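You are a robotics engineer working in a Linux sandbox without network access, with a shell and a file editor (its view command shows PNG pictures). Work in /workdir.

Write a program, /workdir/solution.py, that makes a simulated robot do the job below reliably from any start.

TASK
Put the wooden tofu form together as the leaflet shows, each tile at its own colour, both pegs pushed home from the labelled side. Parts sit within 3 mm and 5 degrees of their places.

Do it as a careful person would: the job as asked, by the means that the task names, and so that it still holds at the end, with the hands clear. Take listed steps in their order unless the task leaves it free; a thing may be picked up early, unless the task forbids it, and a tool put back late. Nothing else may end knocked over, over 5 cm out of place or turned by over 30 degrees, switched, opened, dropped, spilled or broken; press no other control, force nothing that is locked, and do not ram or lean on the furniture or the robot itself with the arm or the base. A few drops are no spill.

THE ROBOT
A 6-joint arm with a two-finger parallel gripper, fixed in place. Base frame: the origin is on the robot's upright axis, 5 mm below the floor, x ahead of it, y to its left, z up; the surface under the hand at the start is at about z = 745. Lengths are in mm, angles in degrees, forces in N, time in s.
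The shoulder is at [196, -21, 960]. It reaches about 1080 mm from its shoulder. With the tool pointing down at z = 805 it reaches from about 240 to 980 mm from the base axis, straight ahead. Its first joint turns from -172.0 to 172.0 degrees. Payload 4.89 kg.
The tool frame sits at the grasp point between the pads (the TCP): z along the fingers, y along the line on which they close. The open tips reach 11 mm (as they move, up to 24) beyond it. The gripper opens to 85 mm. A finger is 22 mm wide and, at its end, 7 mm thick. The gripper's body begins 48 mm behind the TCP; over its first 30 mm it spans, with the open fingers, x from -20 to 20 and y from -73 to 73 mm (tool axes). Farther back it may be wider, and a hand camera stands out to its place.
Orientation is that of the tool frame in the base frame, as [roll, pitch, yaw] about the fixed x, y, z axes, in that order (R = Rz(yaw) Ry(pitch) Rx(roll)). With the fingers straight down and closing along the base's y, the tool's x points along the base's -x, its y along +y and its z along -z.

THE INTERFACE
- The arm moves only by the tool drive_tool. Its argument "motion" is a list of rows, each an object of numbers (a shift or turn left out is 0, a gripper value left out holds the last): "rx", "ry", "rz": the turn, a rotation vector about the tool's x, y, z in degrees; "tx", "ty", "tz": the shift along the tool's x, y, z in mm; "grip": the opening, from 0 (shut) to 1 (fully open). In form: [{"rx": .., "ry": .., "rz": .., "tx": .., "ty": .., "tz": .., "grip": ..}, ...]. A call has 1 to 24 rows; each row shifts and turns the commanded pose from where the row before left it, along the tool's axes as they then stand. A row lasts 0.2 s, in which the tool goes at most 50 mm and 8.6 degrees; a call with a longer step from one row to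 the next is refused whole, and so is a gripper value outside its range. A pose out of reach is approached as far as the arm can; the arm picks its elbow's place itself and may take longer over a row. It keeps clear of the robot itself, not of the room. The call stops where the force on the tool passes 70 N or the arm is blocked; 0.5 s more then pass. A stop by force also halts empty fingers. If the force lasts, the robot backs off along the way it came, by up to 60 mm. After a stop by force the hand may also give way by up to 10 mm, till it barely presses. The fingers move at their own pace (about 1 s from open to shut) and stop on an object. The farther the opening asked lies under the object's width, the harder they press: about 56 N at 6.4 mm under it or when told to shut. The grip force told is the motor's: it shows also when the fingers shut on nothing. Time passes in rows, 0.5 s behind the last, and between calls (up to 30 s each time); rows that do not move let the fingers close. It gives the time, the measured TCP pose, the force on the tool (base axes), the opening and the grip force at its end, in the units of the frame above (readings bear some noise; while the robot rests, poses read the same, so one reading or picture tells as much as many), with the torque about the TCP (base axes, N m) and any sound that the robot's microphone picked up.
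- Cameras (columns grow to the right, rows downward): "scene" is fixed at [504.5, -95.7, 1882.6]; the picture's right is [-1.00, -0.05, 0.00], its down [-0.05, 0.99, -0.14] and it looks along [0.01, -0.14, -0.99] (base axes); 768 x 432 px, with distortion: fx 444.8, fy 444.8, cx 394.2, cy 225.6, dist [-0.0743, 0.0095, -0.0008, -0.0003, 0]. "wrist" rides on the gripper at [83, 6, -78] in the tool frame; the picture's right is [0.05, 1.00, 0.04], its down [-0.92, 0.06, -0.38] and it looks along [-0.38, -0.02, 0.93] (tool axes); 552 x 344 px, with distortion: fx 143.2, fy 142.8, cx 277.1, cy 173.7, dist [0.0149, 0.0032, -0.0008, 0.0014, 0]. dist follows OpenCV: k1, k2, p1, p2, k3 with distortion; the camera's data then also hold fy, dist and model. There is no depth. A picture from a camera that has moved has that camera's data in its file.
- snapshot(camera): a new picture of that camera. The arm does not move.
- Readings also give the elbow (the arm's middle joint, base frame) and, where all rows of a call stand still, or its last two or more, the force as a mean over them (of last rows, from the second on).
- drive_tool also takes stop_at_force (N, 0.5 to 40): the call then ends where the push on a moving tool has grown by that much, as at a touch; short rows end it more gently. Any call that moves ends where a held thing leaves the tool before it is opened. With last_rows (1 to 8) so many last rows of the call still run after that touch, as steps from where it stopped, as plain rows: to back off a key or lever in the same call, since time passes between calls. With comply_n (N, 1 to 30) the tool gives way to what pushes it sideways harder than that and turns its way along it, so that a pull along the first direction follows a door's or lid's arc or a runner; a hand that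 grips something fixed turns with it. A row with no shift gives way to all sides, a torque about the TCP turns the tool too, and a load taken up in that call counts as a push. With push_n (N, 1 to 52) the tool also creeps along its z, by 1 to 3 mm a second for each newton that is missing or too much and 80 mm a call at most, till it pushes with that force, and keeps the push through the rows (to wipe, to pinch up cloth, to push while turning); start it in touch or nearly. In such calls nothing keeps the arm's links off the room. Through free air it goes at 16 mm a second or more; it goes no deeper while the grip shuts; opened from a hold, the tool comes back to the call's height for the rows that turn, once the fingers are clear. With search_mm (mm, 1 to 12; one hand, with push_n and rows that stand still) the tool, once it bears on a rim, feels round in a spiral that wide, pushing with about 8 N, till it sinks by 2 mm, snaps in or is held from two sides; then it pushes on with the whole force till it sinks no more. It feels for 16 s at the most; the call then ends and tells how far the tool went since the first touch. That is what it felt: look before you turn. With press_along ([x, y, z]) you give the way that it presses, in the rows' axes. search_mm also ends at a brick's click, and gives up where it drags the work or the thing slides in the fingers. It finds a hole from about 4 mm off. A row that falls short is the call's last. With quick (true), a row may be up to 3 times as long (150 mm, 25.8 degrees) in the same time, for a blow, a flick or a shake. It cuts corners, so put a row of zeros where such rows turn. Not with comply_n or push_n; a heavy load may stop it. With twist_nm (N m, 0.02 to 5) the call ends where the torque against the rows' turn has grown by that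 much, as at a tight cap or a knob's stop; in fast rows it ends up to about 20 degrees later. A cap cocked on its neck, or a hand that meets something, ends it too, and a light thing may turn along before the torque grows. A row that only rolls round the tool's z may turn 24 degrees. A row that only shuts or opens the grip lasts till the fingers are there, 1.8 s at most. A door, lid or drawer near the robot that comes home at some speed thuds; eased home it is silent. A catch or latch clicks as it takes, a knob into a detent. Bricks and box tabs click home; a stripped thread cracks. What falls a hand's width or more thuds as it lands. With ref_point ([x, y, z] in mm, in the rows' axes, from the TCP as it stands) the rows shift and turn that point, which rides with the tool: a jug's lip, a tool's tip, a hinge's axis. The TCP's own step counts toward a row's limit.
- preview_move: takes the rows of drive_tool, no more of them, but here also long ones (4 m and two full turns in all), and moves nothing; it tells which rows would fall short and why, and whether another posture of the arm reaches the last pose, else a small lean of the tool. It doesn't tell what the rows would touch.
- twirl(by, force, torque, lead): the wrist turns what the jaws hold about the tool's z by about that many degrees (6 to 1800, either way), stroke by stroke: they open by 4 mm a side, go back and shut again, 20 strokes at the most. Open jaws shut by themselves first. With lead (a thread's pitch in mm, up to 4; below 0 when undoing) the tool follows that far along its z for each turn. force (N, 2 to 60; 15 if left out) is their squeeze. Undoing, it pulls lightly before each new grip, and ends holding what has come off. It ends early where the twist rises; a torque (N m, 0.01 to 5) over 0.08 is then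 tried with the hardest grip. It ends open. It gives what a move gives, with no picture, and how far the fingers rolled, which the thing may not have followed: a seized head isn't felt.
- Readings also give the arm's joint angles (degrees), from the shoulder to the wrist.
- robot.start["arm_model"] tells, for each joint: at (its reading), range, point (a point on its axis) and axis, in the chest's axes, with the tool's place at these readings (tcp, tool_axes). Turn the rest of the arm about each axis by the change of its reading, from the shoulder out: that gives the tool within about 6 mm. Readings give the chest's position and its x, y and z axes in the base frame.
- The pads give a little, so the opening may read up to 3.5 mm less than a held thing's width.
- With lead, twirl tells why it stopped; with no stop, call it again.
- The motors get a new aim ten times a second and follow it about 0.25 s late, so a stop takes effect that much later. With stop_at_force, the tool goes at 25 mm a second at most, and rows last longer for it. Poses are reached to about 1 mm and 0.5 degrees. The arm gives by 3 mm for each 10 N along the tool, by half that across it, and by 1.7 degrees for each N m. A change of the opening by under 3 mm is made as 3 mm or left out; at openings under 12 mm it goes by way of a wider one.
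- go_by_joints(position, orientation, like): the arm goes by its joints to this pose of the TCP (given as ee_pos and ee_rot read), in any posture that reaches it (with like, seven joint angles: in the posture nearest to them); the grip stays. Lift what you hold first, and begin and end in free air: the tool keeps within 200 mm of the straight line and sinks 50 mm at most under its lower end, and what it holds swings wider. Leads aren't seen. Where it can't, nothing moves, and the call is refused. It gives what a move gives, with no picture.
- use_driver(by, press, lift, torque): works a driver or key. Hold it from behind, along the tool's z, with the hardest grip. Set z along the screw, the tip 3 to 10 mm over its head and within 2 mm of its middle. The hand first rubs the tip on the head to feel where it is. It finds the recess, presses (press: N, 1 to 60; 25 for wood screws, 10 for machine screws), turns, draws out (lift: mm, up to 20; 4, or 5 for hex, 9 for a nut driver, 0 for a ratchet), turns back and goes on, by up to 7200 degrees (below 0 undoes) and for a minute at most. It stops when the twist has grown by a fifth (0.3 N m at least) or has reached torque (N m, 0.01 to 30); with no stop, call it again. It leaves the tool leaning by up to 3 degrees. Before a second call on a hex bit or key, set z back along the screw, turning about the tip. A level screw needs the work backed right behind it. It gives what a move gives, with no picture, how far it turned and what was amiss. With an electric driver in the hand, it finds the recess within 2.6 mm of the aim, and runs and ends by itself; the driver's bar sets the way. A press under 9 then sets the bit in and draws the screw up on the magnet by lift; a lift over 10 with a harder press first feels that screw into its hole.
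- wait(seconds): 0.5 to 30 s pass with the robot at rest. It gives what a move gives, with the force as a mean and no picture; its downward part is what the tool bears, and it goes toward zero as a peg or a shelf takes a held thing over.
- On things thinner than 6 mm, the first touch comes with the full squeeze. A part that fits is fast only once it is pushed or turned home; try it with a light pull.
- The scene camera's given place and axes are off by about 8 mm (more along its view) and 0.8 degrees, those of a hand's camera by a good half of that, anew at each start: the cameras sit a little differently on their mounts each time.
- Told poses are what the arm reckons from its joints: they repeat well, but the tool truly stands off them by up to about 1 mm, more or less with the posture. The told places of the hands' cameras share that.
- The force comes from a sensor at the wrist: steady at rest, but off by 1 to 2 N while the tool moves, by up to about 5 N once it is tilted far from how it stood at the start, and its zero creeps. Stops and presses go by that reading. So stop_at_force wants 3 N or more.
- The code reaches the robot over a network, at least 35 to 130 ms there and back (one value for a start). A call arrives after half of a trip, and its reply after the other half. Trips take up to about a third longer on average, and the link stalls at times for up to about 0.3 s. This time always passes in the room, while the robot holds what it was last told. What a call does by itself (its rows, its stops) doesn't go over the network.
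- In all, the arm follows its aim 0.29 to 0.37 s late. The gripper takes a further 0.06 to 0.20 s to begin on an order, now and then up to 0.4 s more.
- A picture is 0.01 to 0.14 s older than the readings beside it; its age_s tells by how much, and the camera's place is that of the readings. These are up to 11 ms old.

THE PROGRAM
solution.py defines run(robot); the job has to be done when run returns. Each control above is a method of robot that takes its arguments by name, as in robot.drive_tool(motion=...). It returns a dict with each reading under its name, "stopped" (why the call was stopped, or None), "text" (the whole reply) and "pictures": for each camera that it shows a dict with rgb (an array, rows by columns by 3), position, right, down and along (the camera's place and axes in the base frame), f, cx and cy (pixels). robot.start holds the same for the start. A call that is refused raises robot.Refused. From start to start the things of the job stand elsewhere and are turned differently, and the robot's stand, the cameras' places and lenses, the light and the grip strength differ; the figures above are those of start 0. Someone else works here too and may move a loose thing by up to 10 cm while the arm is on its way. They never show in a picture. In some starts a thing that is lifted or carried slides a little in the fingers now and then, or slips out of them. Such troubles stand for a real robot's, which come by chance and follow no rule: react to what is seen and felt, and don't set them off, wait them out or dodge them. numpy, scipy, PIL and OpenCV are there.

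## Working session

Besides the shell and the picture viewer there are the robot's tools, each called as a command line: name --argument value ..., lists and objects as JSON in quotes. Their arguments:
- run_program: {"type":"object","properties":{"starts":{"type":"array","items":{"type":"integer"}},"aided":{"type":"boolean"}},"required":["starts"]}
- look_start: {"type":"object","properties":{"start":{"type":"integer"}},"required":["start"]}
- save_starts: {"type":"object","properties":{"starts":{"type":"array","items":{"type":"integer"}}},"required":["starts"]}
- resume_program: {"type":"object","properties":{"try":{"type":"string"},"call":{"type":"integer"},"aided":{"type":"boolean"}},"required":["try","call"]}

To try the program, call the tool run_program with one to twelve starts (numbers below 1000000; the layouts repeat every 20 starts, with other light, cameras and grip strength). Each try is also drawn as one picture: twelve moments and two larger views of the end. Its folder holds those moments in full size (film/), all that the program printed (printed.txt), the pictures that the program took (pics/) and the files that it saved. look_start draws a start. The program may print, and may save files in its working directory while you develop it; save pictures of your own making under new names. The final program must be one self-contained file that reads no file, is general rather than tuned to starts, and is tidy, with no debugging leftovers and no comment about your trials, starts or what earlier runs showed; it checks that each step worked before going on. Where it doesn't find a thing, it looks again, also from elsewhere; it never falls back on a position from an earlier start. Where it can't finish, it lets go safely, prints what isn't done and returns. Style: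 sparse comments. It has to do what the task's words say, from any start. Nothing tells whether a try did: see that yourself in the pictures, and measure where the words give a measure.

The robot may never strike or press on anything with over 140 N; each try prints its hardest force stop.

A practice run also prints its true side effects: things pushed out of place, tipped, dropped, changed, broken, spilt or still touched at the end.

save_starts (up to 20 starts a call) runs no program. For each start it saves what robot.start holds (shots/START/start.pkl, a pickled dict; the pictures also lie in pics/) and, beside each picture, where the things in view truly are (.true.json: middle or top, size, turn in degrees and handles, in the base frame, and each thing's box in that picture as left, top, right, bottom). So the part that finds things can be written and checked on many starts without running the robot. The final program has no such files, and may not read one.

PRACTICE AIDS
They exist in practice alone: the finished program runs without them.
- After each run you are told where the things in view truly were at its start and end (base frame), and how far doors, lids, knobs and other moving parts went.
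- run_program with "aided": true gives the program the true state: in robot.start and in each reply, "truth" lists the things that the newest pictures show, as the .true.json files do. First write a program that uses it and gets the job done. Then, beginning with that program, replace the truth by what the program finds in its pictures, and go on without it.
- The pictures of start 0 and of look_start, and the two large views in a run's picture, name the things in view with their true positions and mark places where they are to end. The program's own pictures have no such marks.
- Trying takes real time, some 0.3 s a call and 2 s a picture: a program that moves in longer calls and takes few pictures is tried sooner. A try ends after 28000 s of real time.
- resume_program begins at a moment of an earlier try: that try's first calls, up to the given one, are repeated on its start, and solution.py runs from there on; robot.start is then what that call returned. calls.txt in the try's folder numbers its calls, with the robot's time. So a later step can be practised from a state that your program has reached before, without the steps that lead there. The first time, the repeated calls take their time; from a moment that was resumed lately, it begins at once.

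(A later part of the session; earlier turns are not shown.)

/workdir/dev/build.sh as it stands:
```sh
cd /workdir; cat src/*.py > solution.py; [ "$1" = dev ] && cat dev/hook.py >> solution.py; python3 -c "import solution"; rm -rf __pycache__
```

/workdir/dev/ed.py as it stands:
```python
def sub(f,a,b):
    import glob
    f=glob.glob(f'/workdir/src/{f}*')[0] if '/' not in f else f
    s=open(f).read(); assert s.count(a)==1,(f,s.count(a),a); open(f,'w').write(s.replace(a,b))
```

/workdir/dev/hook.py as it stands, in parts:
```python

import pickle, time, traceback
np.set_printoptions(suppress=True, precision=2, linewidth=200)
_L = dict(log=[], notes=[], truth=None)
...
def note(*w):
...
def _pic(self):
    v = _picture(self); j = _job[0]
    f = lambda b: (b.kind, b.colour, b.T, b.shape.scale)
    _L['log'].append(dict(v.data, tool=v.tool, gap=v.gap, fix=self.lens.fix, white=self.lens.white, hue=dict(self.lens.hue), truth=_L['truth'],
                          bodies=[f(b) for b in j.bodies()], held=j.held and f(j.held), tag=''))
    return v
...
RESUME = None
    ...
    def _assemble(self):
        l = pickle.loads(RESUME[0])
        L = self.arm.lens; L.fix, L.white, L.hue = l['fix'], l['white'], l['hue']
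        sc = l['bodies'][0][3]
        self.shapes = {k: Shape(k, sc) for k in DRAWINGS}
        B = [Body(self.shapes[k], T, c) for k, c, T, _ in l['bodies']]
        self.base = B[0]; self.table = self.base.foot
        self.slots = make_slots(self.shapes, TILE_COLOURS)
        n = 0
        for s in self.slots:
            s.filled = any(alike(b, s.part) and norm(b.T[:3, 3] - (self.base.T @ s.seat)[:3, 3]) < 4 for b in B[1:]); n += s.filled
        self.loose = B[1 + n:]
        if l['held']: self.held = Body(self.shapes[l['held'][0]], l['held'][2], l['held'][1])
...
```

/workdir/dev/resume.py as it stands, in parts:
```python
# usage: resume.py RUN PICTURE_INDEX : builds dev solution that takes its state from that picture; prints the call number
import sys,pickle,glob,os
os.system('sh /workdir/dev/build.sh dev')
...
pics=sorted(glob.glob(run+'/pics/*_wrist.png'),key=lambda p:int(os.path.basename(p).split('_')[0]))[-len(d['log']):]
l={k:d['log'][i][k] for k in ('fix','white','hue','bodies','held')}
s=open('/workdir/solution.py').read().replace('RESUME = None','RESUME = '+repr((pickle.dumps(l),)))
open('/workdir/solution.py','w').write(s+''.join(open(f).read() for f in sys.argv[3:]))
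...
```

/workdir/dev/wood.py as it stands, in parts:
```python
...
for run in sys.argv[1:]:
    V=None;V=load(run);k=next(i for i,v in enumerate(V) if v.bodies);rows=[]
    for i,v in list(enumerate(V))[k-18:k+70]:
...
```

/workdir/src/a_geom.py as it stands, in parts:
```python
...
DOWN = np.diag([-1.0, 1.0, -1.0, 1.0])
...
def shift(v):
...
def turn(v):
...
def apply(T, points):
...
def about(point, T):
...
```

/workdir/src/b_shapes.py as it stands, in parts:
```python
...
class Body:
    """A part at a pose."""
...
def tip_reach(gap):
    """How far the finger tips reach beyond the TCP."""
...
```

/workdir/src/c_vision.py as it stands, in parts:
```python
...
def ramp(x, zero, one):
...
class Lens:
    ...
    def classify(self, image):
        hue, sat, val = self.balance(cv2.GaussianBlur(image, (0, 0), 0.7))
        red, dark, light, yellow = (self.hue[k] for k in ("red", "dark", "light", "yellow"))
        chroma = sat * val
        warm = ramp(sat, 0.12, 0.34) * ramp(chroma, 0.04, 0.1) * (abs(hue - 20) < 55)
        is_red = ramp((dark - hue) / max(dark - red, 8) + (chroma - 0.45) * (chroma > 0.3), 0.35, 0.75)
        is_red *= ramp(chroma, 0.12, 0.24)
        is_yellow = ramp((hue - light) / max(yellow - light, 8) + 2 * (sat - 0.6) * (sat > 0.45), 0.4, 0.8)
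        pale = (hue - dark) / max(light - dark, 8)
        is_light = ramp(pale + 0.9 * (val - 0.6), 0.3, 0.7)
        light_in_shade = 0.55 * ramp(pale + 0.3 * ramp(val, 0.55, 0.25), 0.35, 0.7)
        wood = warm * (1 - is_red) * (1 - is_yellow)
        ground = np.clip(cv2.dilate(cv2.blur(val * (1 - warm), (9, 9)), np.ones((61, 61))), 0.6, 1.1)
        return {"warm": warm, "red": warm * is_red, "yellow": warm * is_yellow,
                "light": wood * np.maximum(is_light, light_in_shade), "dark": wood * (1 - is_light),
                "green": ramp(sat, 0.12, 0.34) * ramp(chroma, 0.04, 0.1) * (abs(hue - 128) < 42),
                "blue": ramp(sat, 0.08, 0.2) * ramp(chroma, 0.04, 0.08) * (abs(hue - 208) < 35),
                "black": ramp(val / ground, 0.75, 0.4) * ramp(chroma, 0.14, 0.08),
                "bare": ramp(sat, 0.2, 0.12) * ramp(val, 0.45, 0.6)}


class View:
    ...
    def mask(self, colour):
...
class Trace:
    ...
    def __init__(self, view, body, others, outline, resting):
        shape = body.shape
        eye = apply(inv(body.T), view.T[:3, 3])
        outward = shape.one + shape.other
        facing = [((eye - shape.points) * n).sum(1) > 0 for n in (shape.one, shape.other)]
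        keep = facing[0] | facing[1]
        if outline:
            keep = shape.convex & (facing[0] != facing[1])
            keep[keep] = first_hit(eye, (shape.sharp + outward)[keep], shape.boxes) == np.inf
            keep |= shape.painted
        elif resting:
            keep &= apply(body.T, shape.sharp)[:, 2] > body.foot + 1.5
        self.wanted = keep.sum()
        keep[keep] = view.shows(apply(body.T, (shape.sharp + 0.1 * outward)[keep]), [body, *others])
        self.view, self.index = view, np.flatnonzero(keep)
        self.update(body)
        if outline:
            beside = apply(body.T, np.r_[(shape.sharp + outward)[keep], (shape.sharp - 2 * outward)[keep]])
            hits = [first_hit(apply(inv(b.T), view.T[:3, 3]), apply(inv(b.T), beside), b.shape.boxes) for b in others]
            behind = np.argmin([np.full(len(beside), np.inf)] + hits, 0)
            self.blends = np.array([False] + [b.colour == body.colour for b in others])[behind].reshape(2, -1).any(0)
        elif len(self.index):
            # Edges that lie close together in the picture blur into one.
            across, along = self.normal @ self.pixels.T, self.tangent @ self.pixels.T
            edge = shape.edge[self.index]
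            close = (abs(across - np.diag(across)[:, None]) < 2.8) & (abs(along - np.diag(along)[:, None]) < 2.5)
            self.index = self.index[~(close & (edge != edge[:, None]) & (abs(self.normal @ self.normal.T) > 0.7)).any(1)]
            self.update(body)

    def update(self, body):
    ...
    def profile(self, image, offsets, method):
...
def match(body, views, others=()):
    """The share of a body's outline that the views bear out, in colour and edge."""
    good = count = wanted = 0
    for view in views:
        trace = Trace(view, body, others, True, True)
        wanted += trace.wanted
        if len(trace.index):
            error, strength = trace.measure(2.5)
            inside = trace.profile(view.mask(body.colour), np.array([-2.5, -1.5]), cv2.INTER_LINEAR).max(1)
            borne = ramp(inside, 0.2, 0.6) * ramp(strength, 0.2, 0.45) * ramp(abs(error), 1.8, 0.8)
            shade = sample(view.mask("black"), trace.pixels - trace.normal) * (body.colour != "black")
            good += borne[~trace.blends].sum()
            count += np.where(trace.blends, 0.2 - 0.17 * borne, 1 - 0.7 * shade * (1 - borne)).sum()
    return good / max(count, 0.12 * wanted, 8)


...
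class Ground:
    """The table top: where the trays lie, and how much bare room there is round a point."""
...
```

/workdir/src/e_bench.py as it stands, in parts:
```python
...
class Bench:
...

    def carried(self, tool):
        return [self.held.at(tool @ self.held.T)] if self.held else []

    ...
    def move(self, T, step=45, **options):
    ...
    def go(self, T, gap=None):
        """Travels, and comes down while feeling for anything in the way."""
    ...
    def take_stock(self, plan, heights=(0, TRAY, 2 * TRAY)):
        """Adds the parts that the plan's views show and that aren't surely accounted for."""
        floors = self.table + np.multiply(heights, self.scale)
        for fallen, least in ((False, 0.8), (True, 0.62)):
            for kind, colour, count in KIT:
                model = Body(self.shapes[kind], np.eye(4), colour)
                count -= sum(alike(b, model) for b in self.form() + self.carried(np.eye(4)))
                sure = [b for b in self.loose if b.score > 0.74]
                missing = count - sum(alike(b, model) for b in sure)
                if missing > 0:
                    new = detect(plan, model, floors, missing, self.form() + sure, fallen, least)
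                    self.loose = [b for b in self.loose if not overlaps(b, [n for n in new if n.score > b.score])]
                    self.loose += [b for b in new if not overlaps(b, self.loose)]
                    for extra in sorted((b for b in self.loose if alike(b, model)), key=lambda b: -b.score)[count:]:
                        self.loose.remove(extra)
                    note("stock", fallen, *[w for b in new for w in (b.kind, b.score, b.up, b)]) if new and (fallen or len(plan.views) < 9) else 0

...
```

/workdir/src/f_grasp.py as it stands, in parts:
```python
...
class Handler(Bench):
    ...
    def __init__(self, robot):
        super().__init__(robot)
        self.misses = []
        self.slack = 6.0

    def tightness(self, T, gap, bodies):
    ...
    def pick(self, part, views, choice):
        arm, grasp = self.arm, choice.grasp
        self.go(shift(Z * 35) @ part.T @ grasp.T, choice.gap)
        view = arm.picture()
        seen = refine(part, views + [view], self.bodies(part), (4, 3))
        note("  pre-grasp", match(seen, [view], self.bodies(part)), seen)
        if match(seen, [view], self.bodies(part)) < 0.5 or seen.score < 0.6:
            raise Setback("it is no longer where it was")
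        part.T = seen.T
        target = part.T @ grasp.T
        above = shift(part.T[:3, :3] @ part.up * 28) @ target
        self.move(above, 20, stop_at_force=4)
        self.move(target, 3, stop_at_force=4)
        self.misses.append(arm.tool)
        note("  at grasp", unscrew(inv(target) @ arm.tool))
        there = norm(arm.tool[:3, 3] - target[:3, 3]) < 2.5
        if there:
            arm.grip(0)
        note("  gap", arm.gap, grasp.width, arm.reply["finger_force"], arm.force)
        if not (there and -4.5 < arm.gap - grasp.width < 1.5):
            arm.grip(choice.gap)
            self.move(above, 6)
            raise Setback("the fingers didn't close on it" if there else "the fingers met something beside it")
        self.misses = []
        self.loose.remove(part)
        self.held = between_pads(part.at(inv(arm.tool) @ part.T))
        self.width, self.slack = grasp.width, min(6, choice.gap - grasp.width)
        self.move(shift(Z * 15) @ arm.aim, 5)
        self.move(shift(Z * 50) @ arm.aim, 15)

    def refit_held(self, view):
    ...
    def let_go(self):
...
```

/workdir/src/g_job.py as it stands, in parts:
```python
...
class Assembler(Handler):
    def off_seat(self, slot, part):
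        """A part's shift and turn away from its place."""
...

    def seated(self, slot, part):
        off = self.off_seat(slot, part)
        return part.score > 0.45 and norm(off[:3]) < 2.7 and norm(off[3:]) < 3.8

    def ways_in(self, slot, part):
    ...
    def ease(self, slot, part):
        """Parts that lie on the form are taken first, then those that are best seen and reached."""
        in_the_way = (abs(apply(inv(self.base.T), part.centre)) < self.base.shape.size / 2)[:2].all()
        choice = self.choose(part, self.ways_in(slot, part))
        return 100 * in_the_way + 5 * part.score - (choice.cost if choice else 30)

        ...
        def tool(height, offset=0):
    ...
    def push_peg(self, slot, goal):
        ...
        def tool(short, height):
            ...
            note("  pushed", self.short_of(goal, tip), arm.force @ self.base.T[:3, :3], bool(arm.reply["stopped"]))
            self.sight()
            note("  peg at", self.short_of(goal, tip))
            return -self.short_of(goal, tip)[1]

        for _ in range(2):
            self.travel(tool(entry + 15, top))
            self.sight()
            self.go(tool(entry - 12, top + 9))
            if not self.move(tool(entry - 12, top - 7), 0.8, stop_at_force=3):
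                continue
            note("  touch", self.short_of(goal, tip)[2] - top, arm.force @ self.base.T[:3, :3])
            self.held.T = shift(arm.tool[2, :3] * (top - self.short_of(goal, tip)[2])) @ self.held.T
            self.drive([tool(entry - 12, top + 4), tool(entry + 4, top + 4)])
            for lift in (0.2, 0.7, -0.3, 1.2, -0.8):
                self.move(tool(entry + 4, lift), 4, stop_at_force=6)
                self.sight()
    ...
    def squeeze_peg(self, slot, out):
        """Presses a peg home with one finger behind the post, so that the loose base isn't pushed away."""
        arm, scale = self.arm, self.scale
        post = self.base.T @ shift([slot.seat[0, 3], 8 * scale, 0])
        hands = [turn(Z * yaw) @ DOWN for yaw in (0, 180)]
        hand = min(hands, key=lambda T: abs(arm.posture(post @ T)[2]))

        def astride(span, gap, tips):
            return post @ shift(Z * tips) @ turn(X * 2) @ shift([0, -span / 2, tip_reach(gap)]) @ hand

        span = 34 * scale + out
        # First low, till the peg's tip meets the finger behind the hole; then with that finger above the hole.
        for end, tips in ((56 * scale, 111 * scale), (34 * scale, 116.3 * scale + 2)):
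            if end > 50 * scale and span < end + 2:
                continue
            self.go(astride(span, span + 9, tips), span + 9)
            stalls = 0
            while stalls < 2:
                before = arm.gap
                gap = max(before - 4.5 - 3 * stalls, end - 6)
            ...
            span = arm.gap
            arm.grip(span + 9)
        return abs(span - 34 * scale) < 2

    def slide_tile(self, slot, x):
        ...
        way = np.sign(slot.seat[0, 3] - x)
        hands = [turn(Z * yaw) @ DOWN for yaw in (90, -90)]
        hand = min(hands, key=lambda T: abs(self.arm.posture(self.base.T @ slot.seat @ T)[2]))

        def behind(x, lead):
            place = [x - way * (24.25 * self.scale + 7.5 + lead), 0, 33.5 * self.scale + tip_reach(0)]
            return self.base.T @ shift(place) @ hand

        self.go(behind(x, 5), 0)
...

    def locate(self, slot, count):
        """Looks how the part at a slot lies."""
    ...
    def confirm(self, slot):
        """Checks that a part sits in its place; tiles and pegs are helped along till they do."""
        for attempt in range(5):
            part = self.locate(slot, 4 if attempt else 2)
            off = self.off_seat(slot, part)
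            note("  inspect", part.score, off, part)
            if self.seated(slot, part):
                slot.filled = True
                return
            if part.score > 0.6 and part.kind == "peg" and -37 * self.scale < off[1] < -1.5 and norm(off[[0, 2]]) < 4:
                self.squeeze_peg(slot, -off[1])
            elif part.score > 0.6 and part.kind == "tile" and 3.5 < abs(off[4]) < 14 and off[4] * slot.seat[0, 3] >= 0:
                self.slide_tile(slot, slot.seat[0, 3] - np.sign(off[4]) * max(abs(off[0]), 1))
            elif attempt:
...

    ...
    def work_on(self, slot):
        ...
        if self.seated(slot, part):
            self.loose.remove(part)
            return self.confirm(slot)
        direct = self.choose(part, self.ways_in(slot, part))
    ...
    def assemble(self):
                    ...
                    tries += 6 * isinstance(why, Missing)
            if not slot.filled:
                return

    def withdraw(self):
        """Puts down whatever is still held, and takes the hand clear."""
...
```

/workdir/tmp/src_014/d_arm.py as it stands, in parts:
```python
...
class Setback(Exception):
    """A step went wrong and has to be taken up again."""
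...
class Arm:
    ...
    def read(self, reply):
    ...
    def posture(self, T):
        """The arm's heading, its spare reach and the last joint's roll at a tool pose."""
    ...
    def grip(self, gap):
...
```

```bash
cd /workdir && sed -i 's/    V=None;V=load(run);k=next(i for i,v in enumerate(V) if v.bodies);rows=\[\]/    V=v=None;V=load(run);k=next((i for i,v in enumerate(V) if v.bodies),None);rows=[]\n    if k is None: print("skip",run,len(V));continue/' dev/wood.py && python3 dev/wood.py 015_start1 015_start3 015_start6 015_start12 015_start13 015_start14 014_start2 014_start5 014_start7 012_start8 012_start9 012_start11 012_start35 011_start0 011_start16 011_start4; python3 tmp/x.py
```

```text
skip 011_start4 28
1 29 12 f 0.9/1.4/1.7 h 23/29/31 hl 22/29/30 s 42/48/54 vl 85/110/132 | f -0.3/-0.1/0.1 h 11/13/15 hl 11/13/15 s 45/52/61 vl 41/49/56
3 33 25 f 1.1/1.4/1.7 h 30/32/34 hl 31/32/34 s 42/46/53 vl 83/110/129 | f -0.4/-0.2/0.0 h 22/23/25 hl 22/23/25 s 50/56/62 vl 41/53/63
6 30 12 f 1.1/1.5/1.9 h 27/29/34 hl 28/30/35 s 41/46/55 vl 88/122/145 | f -0.1/0.2/0.5 h 11/15/19 hl 10/14/19 s 44/51/62 vl 49/64/76
12 32 18 f 1.2/1.4/1.7 h 30/31/33 hl 30/31/33 s 39/43/49 vl 82/114/131 | f -0.2/-0.0/0.1 h 16/18/19 hl 15/17/19 s 44/52/57 vl 43/59/70
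13 31 22 f 0.8/1.4/1.7 h 25/31/32 hl 23/31/32 s 37/44/48 vl 71/108/128 | f -0.2/-0.1/0.2 h 21/22/24 hl 20/22/23 s 48/58/65 vl 38/54/62
14 28 20 f 1.3/1.6/2.1 h 27/30/33 hl 27/30/33 s 41/44/51 vl 85/108/124 | f -0.4/-0.2/0.0 h 18/19/20 hl 17/18/20 s 50/55/62 vl 39/53/64
2 27 16 f 0.9/1.2/2.0 h 23/25/31 hl 23/25/31 s 32/38/43 vl 84/115/137 | f -0.4/-0.2/0.1 h 12/14/17 hl 12/14/16 s 41/46/54 vl 48/59/71
5 33 16 f 1.2/1.4/1.7 h 30/32/34 hl 31/33/35 s 38/44/53 vl 92/118/137 | f -0.2/0.2/0.4 h 15/21/22 hl 15/21/23 s 47/53/59 vl 45/59/69
7 32 17 f 1.2/1.5/1.7 h 31/32/34 hl 31/32/34 s 41/46/50 vl 87/111/128 | f -0.4/-0.3/0.1 h 13/14/18 hl 12/13/18 s 46/51/56 vl 41/53/63
8 32 18 f 0.8/1.2/1.9 h 25/27/36 hl 25/27/36 s 36/43/51 vl 88/110/126 | f -0.2/-0.1/0.1 h 17/18/19 hl 17/18/19 s 46/52/58 vl 48/55/67
9 32 18 f 1.2/1.5/1.9 h 29/31/33 hl 30/32/34 s 42/47/57 vl 99/131/158 | f -0.2/-0.1/0.2 h 15/16/19 hl 14/16/19 s 48/54/60 vl 51/61/77
11 41 27 f 0.7/1.1/1.7 h 31/37/42 hl 32/38/43 s 46/51/59 vl 93/118/139 | f -0.2/-0.1/0.0 h 25/26/28 hl 26/26/28 s 57/64/72 vl 35/56/63
35 35 17 f 1.0/1.5/1.9 h 29/35/41 hl 30/35/41 s 36/40/50 vl 95/119/133 | f -0.1/0.0/0.2 h 16/17/20 hl 16/17/20 s 47/51/56 vl 44/60/69Traceback (most recent call last):
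  File "/workdir/tmp/x.py", line 10, in <module>
    f=(a[:,0]-H['dark'])/max(H['light']-H['dark'],8)+.9*(a[:,2]-.6)
       ~^^^^^
IndexError: too many indices for array: array is 1-dimensional, but 2 were indexed
```

```bash
cd /workdir && python3 - <<'E'
exec(open('dev/ed.py').read())
sub('c','''        is_light = ramp(pale + 0.9 * (val - 0.6), 0.3, 0.7)
''','''        is_light = np.maximum(ramp(pale + 0.9 * (val - 0.6), 0.3, 0.7), ramp(val, 0.75, 0.92))
''')
sub('c','''return {"warm": warm, "red"''','''return {"warm": warm, "wood": wood, "red"''')
sub('c','''            behind = np.argmin([np.full(len(beside), np.inf)] + hits, 0)
            self.blends = np.array([False] + [b.colour == body.colour for b in others])[behind].reshape(2, -1).any(0)
''','''            behind = np.argmin([np.full(len(beside), np.inf)] + hits, 0).reshape(2, -1)
            self.blends = np.array([False] + [b.colour == body.colour for b in others])[behind].any(0)
            self.alone = ~behind.any(0)
''')
sub('c','''            inside = trace.profile(view.mask(body.colour), np.array([-2.5, -1.5]), cv2.INTER_LINEAR).max(1)
''','''            own, wood = (trace.profile(view.mask(c), np.array([-2.5, -1.5]), cv2.INTER_LINEAR).max(1)
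                         for c in (body.colour, "wood"))
            inside = np.where(trace.alone & (body.colour in ("light", "dark")), wood, own)
''')
E
(python3 dev/t7.py 015_start13 015_start3 014_start2 015_start1 > tmp/a.txt 2>&1 &); python3 dev/t7.py 015_start6 014_start5 014_start7 015_start14; sleep 15; cat tmp/a.txt
```

```text
015_start6 15 ba95 si97 si98 cr90 cr87 cr87 cr82 bl98 bl96 bl98 pe100 pe100 ti100 ti96 ti99 11s
    si91(si7) si87(ti0) ti96(ti0) ti96(ti0) ti95(cr6) cr85(cr5) cr85(cr1) cr86(cr2) cr77(bl0) bl69(bl0) bl68(bl19) bl73(ba1) ba90(pe9) pe94(pe0) pe87
014_start5 15 ba97 si94 si90 cr95 cr96 cr92 cr92 bl100 bl99 bl98 pe100 pe100 ti99 ti94 ti94 11s
    si90(si0) si96(ti0) ti97(ti0) ti98(ti0) ti97(cr9) cr93(cr10) cr83(cr9) cr91(cr2) cr89(bl3) bl91(bl2) bl70(bl13)
014_start7 15 ba99 si98 si96 cr96 cr93 cr90 cr91 bl98 bl99 bl100 pe100 pe100 ti96 ti96 ti99 12s
    si94(si0) si94(ti0) ti89(ti0) ti95(ti0) ti94(cr4) cr90(cr2) cr91(cr16) cr80(cr1) cr89(bl0) bl82(bl0) bl89(bl3)
015_start14 15 ba93 si98 si92 cr95 cr94 cr93 cr92 bl98 bl96 bl98 pe100 pe100 ti95 ti96 ti96 10s
    si91(si5) si90(ti0) ti96(ti0) ti95(ti0) ti95(cr7) cr86(cr10) cr74(cr4) cr88(cr2) cr94(bl0) bl81(bl0) bl65(bl10) bl88(ba7) ba99(pe4) pe91(pe0) pe87
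015_start13 15 ba95 si96 si97 cr94 cr93 cr90 cr86 bl98 bl97 bl94 pe99 pe98 ti99 ti92 ti99 12s
    si98(si0) si85(ti0) ti93(ti0) ti93(ti1) ti96(cr4)
015_start3 15 ba96 si98 si98 cr91 cr92 cr93 cr87 bl100 bl95 bl99 pe100 pe98 ti98 ti99 ti99 14s
    si88(si6) si88(ti0) ti97(ti0) ti98(ti0) ti99(cr16) cr95(cr4) cr87(cr1) cr76(cr2)
014_start2 15 ba86 si97 si96 cr85 cr86 cr82 cr83 bl98 bl95 bl92 pe98 pe99 ti91 ti89 ti92 13s
    si79(si5) si83(ti0) ti97(ti0) ti96(ti0) ti94(cr12) cr86(cr2) cr88(cr20) cr68(cr2) cr79(bl0) bl76(bl3) bl76(bl10)
015_start1 15 ba97 si97 si98 cr93 cr94 cr92 cr88 bl97 bl97 bl99 pe100 pe100 ti100 ti88 ti99 10s
    si87(si0) si89(ti0) ti81(ti0) ti97(ti0) ti93(cr4) cr81(cr1) cr76(cr3) cr79(cr2) cr77(bl10) bl81(bl11) bl86(bl44) bl88(ba1) ba97(pe0) pe90(pe0) pe85
```

```bash
cd /workdir && python3 - <<'E'
exec(open('dev/ed.py').read())
sub('e','''                        self.loose.remove(extra)
''','''                        if extra.score < 0.55:
                            self.loose.remove(extra)
''')
sub('f','''            arm.grip(choice.gap)
            self.move(above, 6)
''','''            if arm.gap < 3:
                self.loose.remove(part)
                self.lost = part.centre
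            arm.grip(choice.gap)
            self.move(above, 6)
''')
sub('f','''        self.move(shift(Z * 15) @ arm.aim, 5)
        self.move(shift(Z * 50) @ arm.aim, 15)
''','''        if self.move(shift(Z * (45 if self.on_form(part) else 15)) @ arm.aim, 4, stop_at_force=6):
            self.move(target, 4, stop_at_force=12)
            self.let_go()
            self.misses.append(target)
            self.lost = part.centre
            raise Setback("it is caught")
        self.move(shift(Z * 65) @ target, 15)
''')
sub('f','''        self.misses = []
        self.loose.remove(part)
''','''        self.loose.remove(part)
''')
sub('f','''        self.move(shift(Z * 65) @ target, 15)
''','''        self.misses = []
        self.move(shift(Z * 65) @ target, 15)
''')
sub('e','''    def carried(self, tool):''','''    def on_form(self, part):
        return (abs(apply(inv(self.base.T), part.centre)) < self.base.shape.size / 2)[:2].all()

    def carried(self, tool):''')
sub('g','''        in_the_way = (abs(apply(inv(self.base.T), part.centre)) < self.base.shape.size / 2)[:2].all()
''','')
sub('g','100 * in_the_way','100 * self.on_form(part)')
sub('g','''    def seated(self, slot, part):
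        off = self.off_seat(slot, part)
        return part.score > 0.45 and norm(off[:3]) < 2.7 and norm(off[3:]) < 3.8
''','''    def seated(self, slot, part, leeway=1.0):
        off = self.off_seat(slot, part) / leeway
        return part.score > 0.5 and norm(off[:3]) < 2.7 and norm(off[3:]) < 3.8

    def in_hole(self, slot, part):
        off = self.off_seat(slot, part)
        return part.kind == "peg" and part.score > 0.5 and -37 * self.scale < off[1] < 4 and norm(off[[0, 2]]) < 5

    def hand_over(self, place, yaw):
        """The tool pointing down at a place in the base's frame, turned by yaw or by half a turn more."""
        hands = [shift(place) @ turn(Z * a) @ DOWN for a in (yaw, yaw + 180)]
        return min(hands, key=lambda T: abs(self.arm.posture(self.base.T @ T)[2]))
''')
sub('g','''        post = self.base.T @ shift([slot.seat[0, 3], 8 * scale, 0])
        hands = [turn(Z * yaw) @ DOWN for yaw in (0, 180)]
        hand = min(hands, key=lambda T: abs(arm.posture(post @ T)[2]))

        def astride(span, gap, tips):
            return post @ shift(Z * tips) @ turn(X * 2) @ shift([0, -span / 2, tip_reach(gap)]) @ hand
''','''        post = [slot.seat[0, 3], 8 * scale, 0]
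        hand = about(post, turn(X * 2)) @ self.hand_over(post, 0)

        def astride(span, gap, tips):
            return self.base.T @ shift([0, -span / 2, tips]) @ hand @ shift(-Z * tip_reach(gap))
''')
sub('g','((56 * scale, 111 * scale), (34 * scale, 116.3 * scale + 2))','((56 * scale, 110 * scale), (34 * scale, 116.3 * scale + 1.4))')
sub('g','''        return abs(span - 34 * scale) < 2
''','''
    def level_peg(self, slot, end):
        """Presses a peg's head (end -1) or tip (end 1) flat with the shut fingers."""
        top = 124.2 if end < 0 else 115.2
        T = self.base.T @ self.hand_over([slot.seat[0, 3], end * (8 * self.scale + 14), top * self.scale + tip_reach(0)], 90)
        self.go(shift(Z * 6) @ T, 0)
        self.move(shift(-Z * 7) @ T, 0.8, stop_at_force=14)
        note("  levelled", end, self.arm.tool[2, 3] - T[2, 3], self.arm.force)
''')
sub('g','''        hands = [turn(Z * yaw) @ DOWN for yaw in (90, -90)]
        hand = min(hands, key=lambda T: abs(self.arm.posture(self.base.T @ slot.seat @ T)[2]))

        def behind(x, lead):
            place = [x - way * (24.25 * self.scale + 7.5 + lead), 0, 33.5 * self.scale + tip_reach(0)]
            return self.base.T @ shift(place) @ hand
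''','''        hand = self.hand_over([-way * (24.25 * self.scale + 7.5), 0, 33.5 * self.scale + tip_reach(0)], 90)

        def behind(x, lead):
            return self.base.T @ shift(X * (x - way * lead)) @ hand
''')
sub('g','''        for attempt in range(5):
            part = self.locate(slot, 4 if attempt else 2)
            off = self.off_seat(slot, part)
            note("  inspect", part.score, off, part)
            if self.seated(slot, part):
                slot.filled = True
                return
            if part.score > 0.6 and part.kind == "peg" and -37 * self.scale < off[1] < -1.5 and norm(off[[0, 2]]) < 4:
                self.squeeze_peg(slot, -off[1])
''','''        for attempt in range(6):
            part = self.locate(slot, 4 if attempt else 2)
            off = self.off_seat(slot, part)
            note("  inspect", part.score, off, part)
            if self.seated(slot, part, 0.65 if part.kind == "peg" and attempt < 2 else 1):
                slot.filled = True
                return
            if self.in_hole(slot, part) and off[1] < -1.2 - 0.15 * abs(off[3]):
                self.squeeze_peg(slot, -off[1])
            elif self.in_hole(slot, part):
                self.level_peg(slot, 1 if off[3] > 2 else -1)
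''')
sub('g','''        if self.seated(slot, part):
            self.loose.remove(part)''','''        if self.seated(slot, part) or self.in_hole(slot, part):
            self.loose.remove(part)''')
sub('g','''            if not slot.filled:
                return
''','''            if not slot.filled:
                return
        self.confirm(self.slots[-2])
''')
sub('g','self.go(tool(entry - 12, top + 9))','self.go(tool(entry - 12, top + 13))')

h=open('dev/hook.py').read()
h=h.replace("held=j.held and f(j.held), tag=''))","held=j.held and f(j.held), tag='', scores=[b.score for b in j.loose], filled=[s.filled for s in j.slots], width=j.width))\n    _L['ground'] = j.ground and vars(j.ground)")
h=h.replace("import pickle, time, traceback","import pickle, time, traceback, zlib")
a=h.index("        n = 0\n        for s in self.slots")
h=h[:a]+'''        for s, f in zip(self.slots, l['filled']): s.filled = f
        self.loose = B[1 + sum(l['filled']):]
        for b, s in zip(self.loose, l['scores']): b.score = s
        self.ground = Ground.__new__(Ground); vars(self.ground).update(l['ground']); self.width = l['width']
        if l['held']: self.held = Body(self.shapes[l['held'][0]], l['held'][2], l['held'][1])
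        _extra(self)
    def _extra(self): pass
    Assembler.survey = _assemble
'''
h=h.replace("pickle.loads(RESUME[0])","pickle.loads(zlib.decompress(RESUME[0]))")
open('dev/hook.py','w').write(h)
sub('dev/resume.py',"'bodies','held')}","'bodies','held','scores','filled','width')};l['ground']=dict(d['ground'],rooms=(d['ground']['rooms']/4).round()*4)")
sub('dev/resume.py',"(pickle.dumps(l),)","(zlib.compress(pickle.dumps(l)),)")
sub('dev/resume.py',"import sys,pickle,glob,os","import sys,pickle,glob,os,zlib")
E
sh dev/build.sh dev; sed -n '/def squeeze_peg/,/def level_peg/p' src/g_job.py
```

```text
    def squeeze_peg(self, slot, out):
        """Presses a peg home with one finger behind the post, so that the loose base isn't pushed away."""
        arm, scale = self.arm, self.scale
        post = [slot.seat[0, 3], 8 * scale, 0]
        hand = about(post, turn(X * 2)) @ self.hand_over(post, 0)

        def astride(span, gap, tips):
            return self.base.T @ shift([0, -span / 2, tips]) @ hand @ shift(-Z * tip_reach(gap))

        span = 34 * scale + out
        # First low, till the peg's tip meets the finger behind the hole; then with that finger above the hole.
        for end, tips in ((56 * scale, 110 * scale), (34 * scale, 116.3 * scale + 1.4)):
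            if end > 50 * scale and span < end + 2:
                continue
            self.go(astride(span, span + 9, tips), span + 9)
            stalls = 0
            while stalls < 2:
                before = arm.gap
                gap = max(before - 4.5 - 3 * stalls, end - 6)
                span = max(min(span, before - 3.5), end)
                self.drive([astride(span, max(span, before - 3.5), tips)] * 3, gap=gap)
                stalls = stalls + 1 if arm.gap > before - 1 else 0
                note("  squeeze", gap, arm.gap, end, arm.reply["finger_force"], arm.force @ self.base.T[:3, :3])
            span = arm.gap
            arm.grip(span + 9)

    def level_peg(self, slot, end):
```

```bash
cd /workdir && ls && ls runs | tail -20 && wc -l src/*.py solution.py
```

```text
dev
pics
runs
shots
solution.py
src
start0
tmp
012_start3
012_start35
012_start5
012_start6
012_start7
012_start8
012_start9
013_start7
014_start1
014_start10
014_start2
014_start3
014_start5
014_start7
015_start1
015_start12
015_start13
015_start14
015_start3
015_start6
   106 src/a_geom.py
   181 src/b_shapes.py
   477 src/c_vision.py
   166 src/d_arm.py
   236 src/e_bench.py
   234 src/f_grasp.py
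   345 src/g_job.py
  1811 solution.py
  3556 total
```

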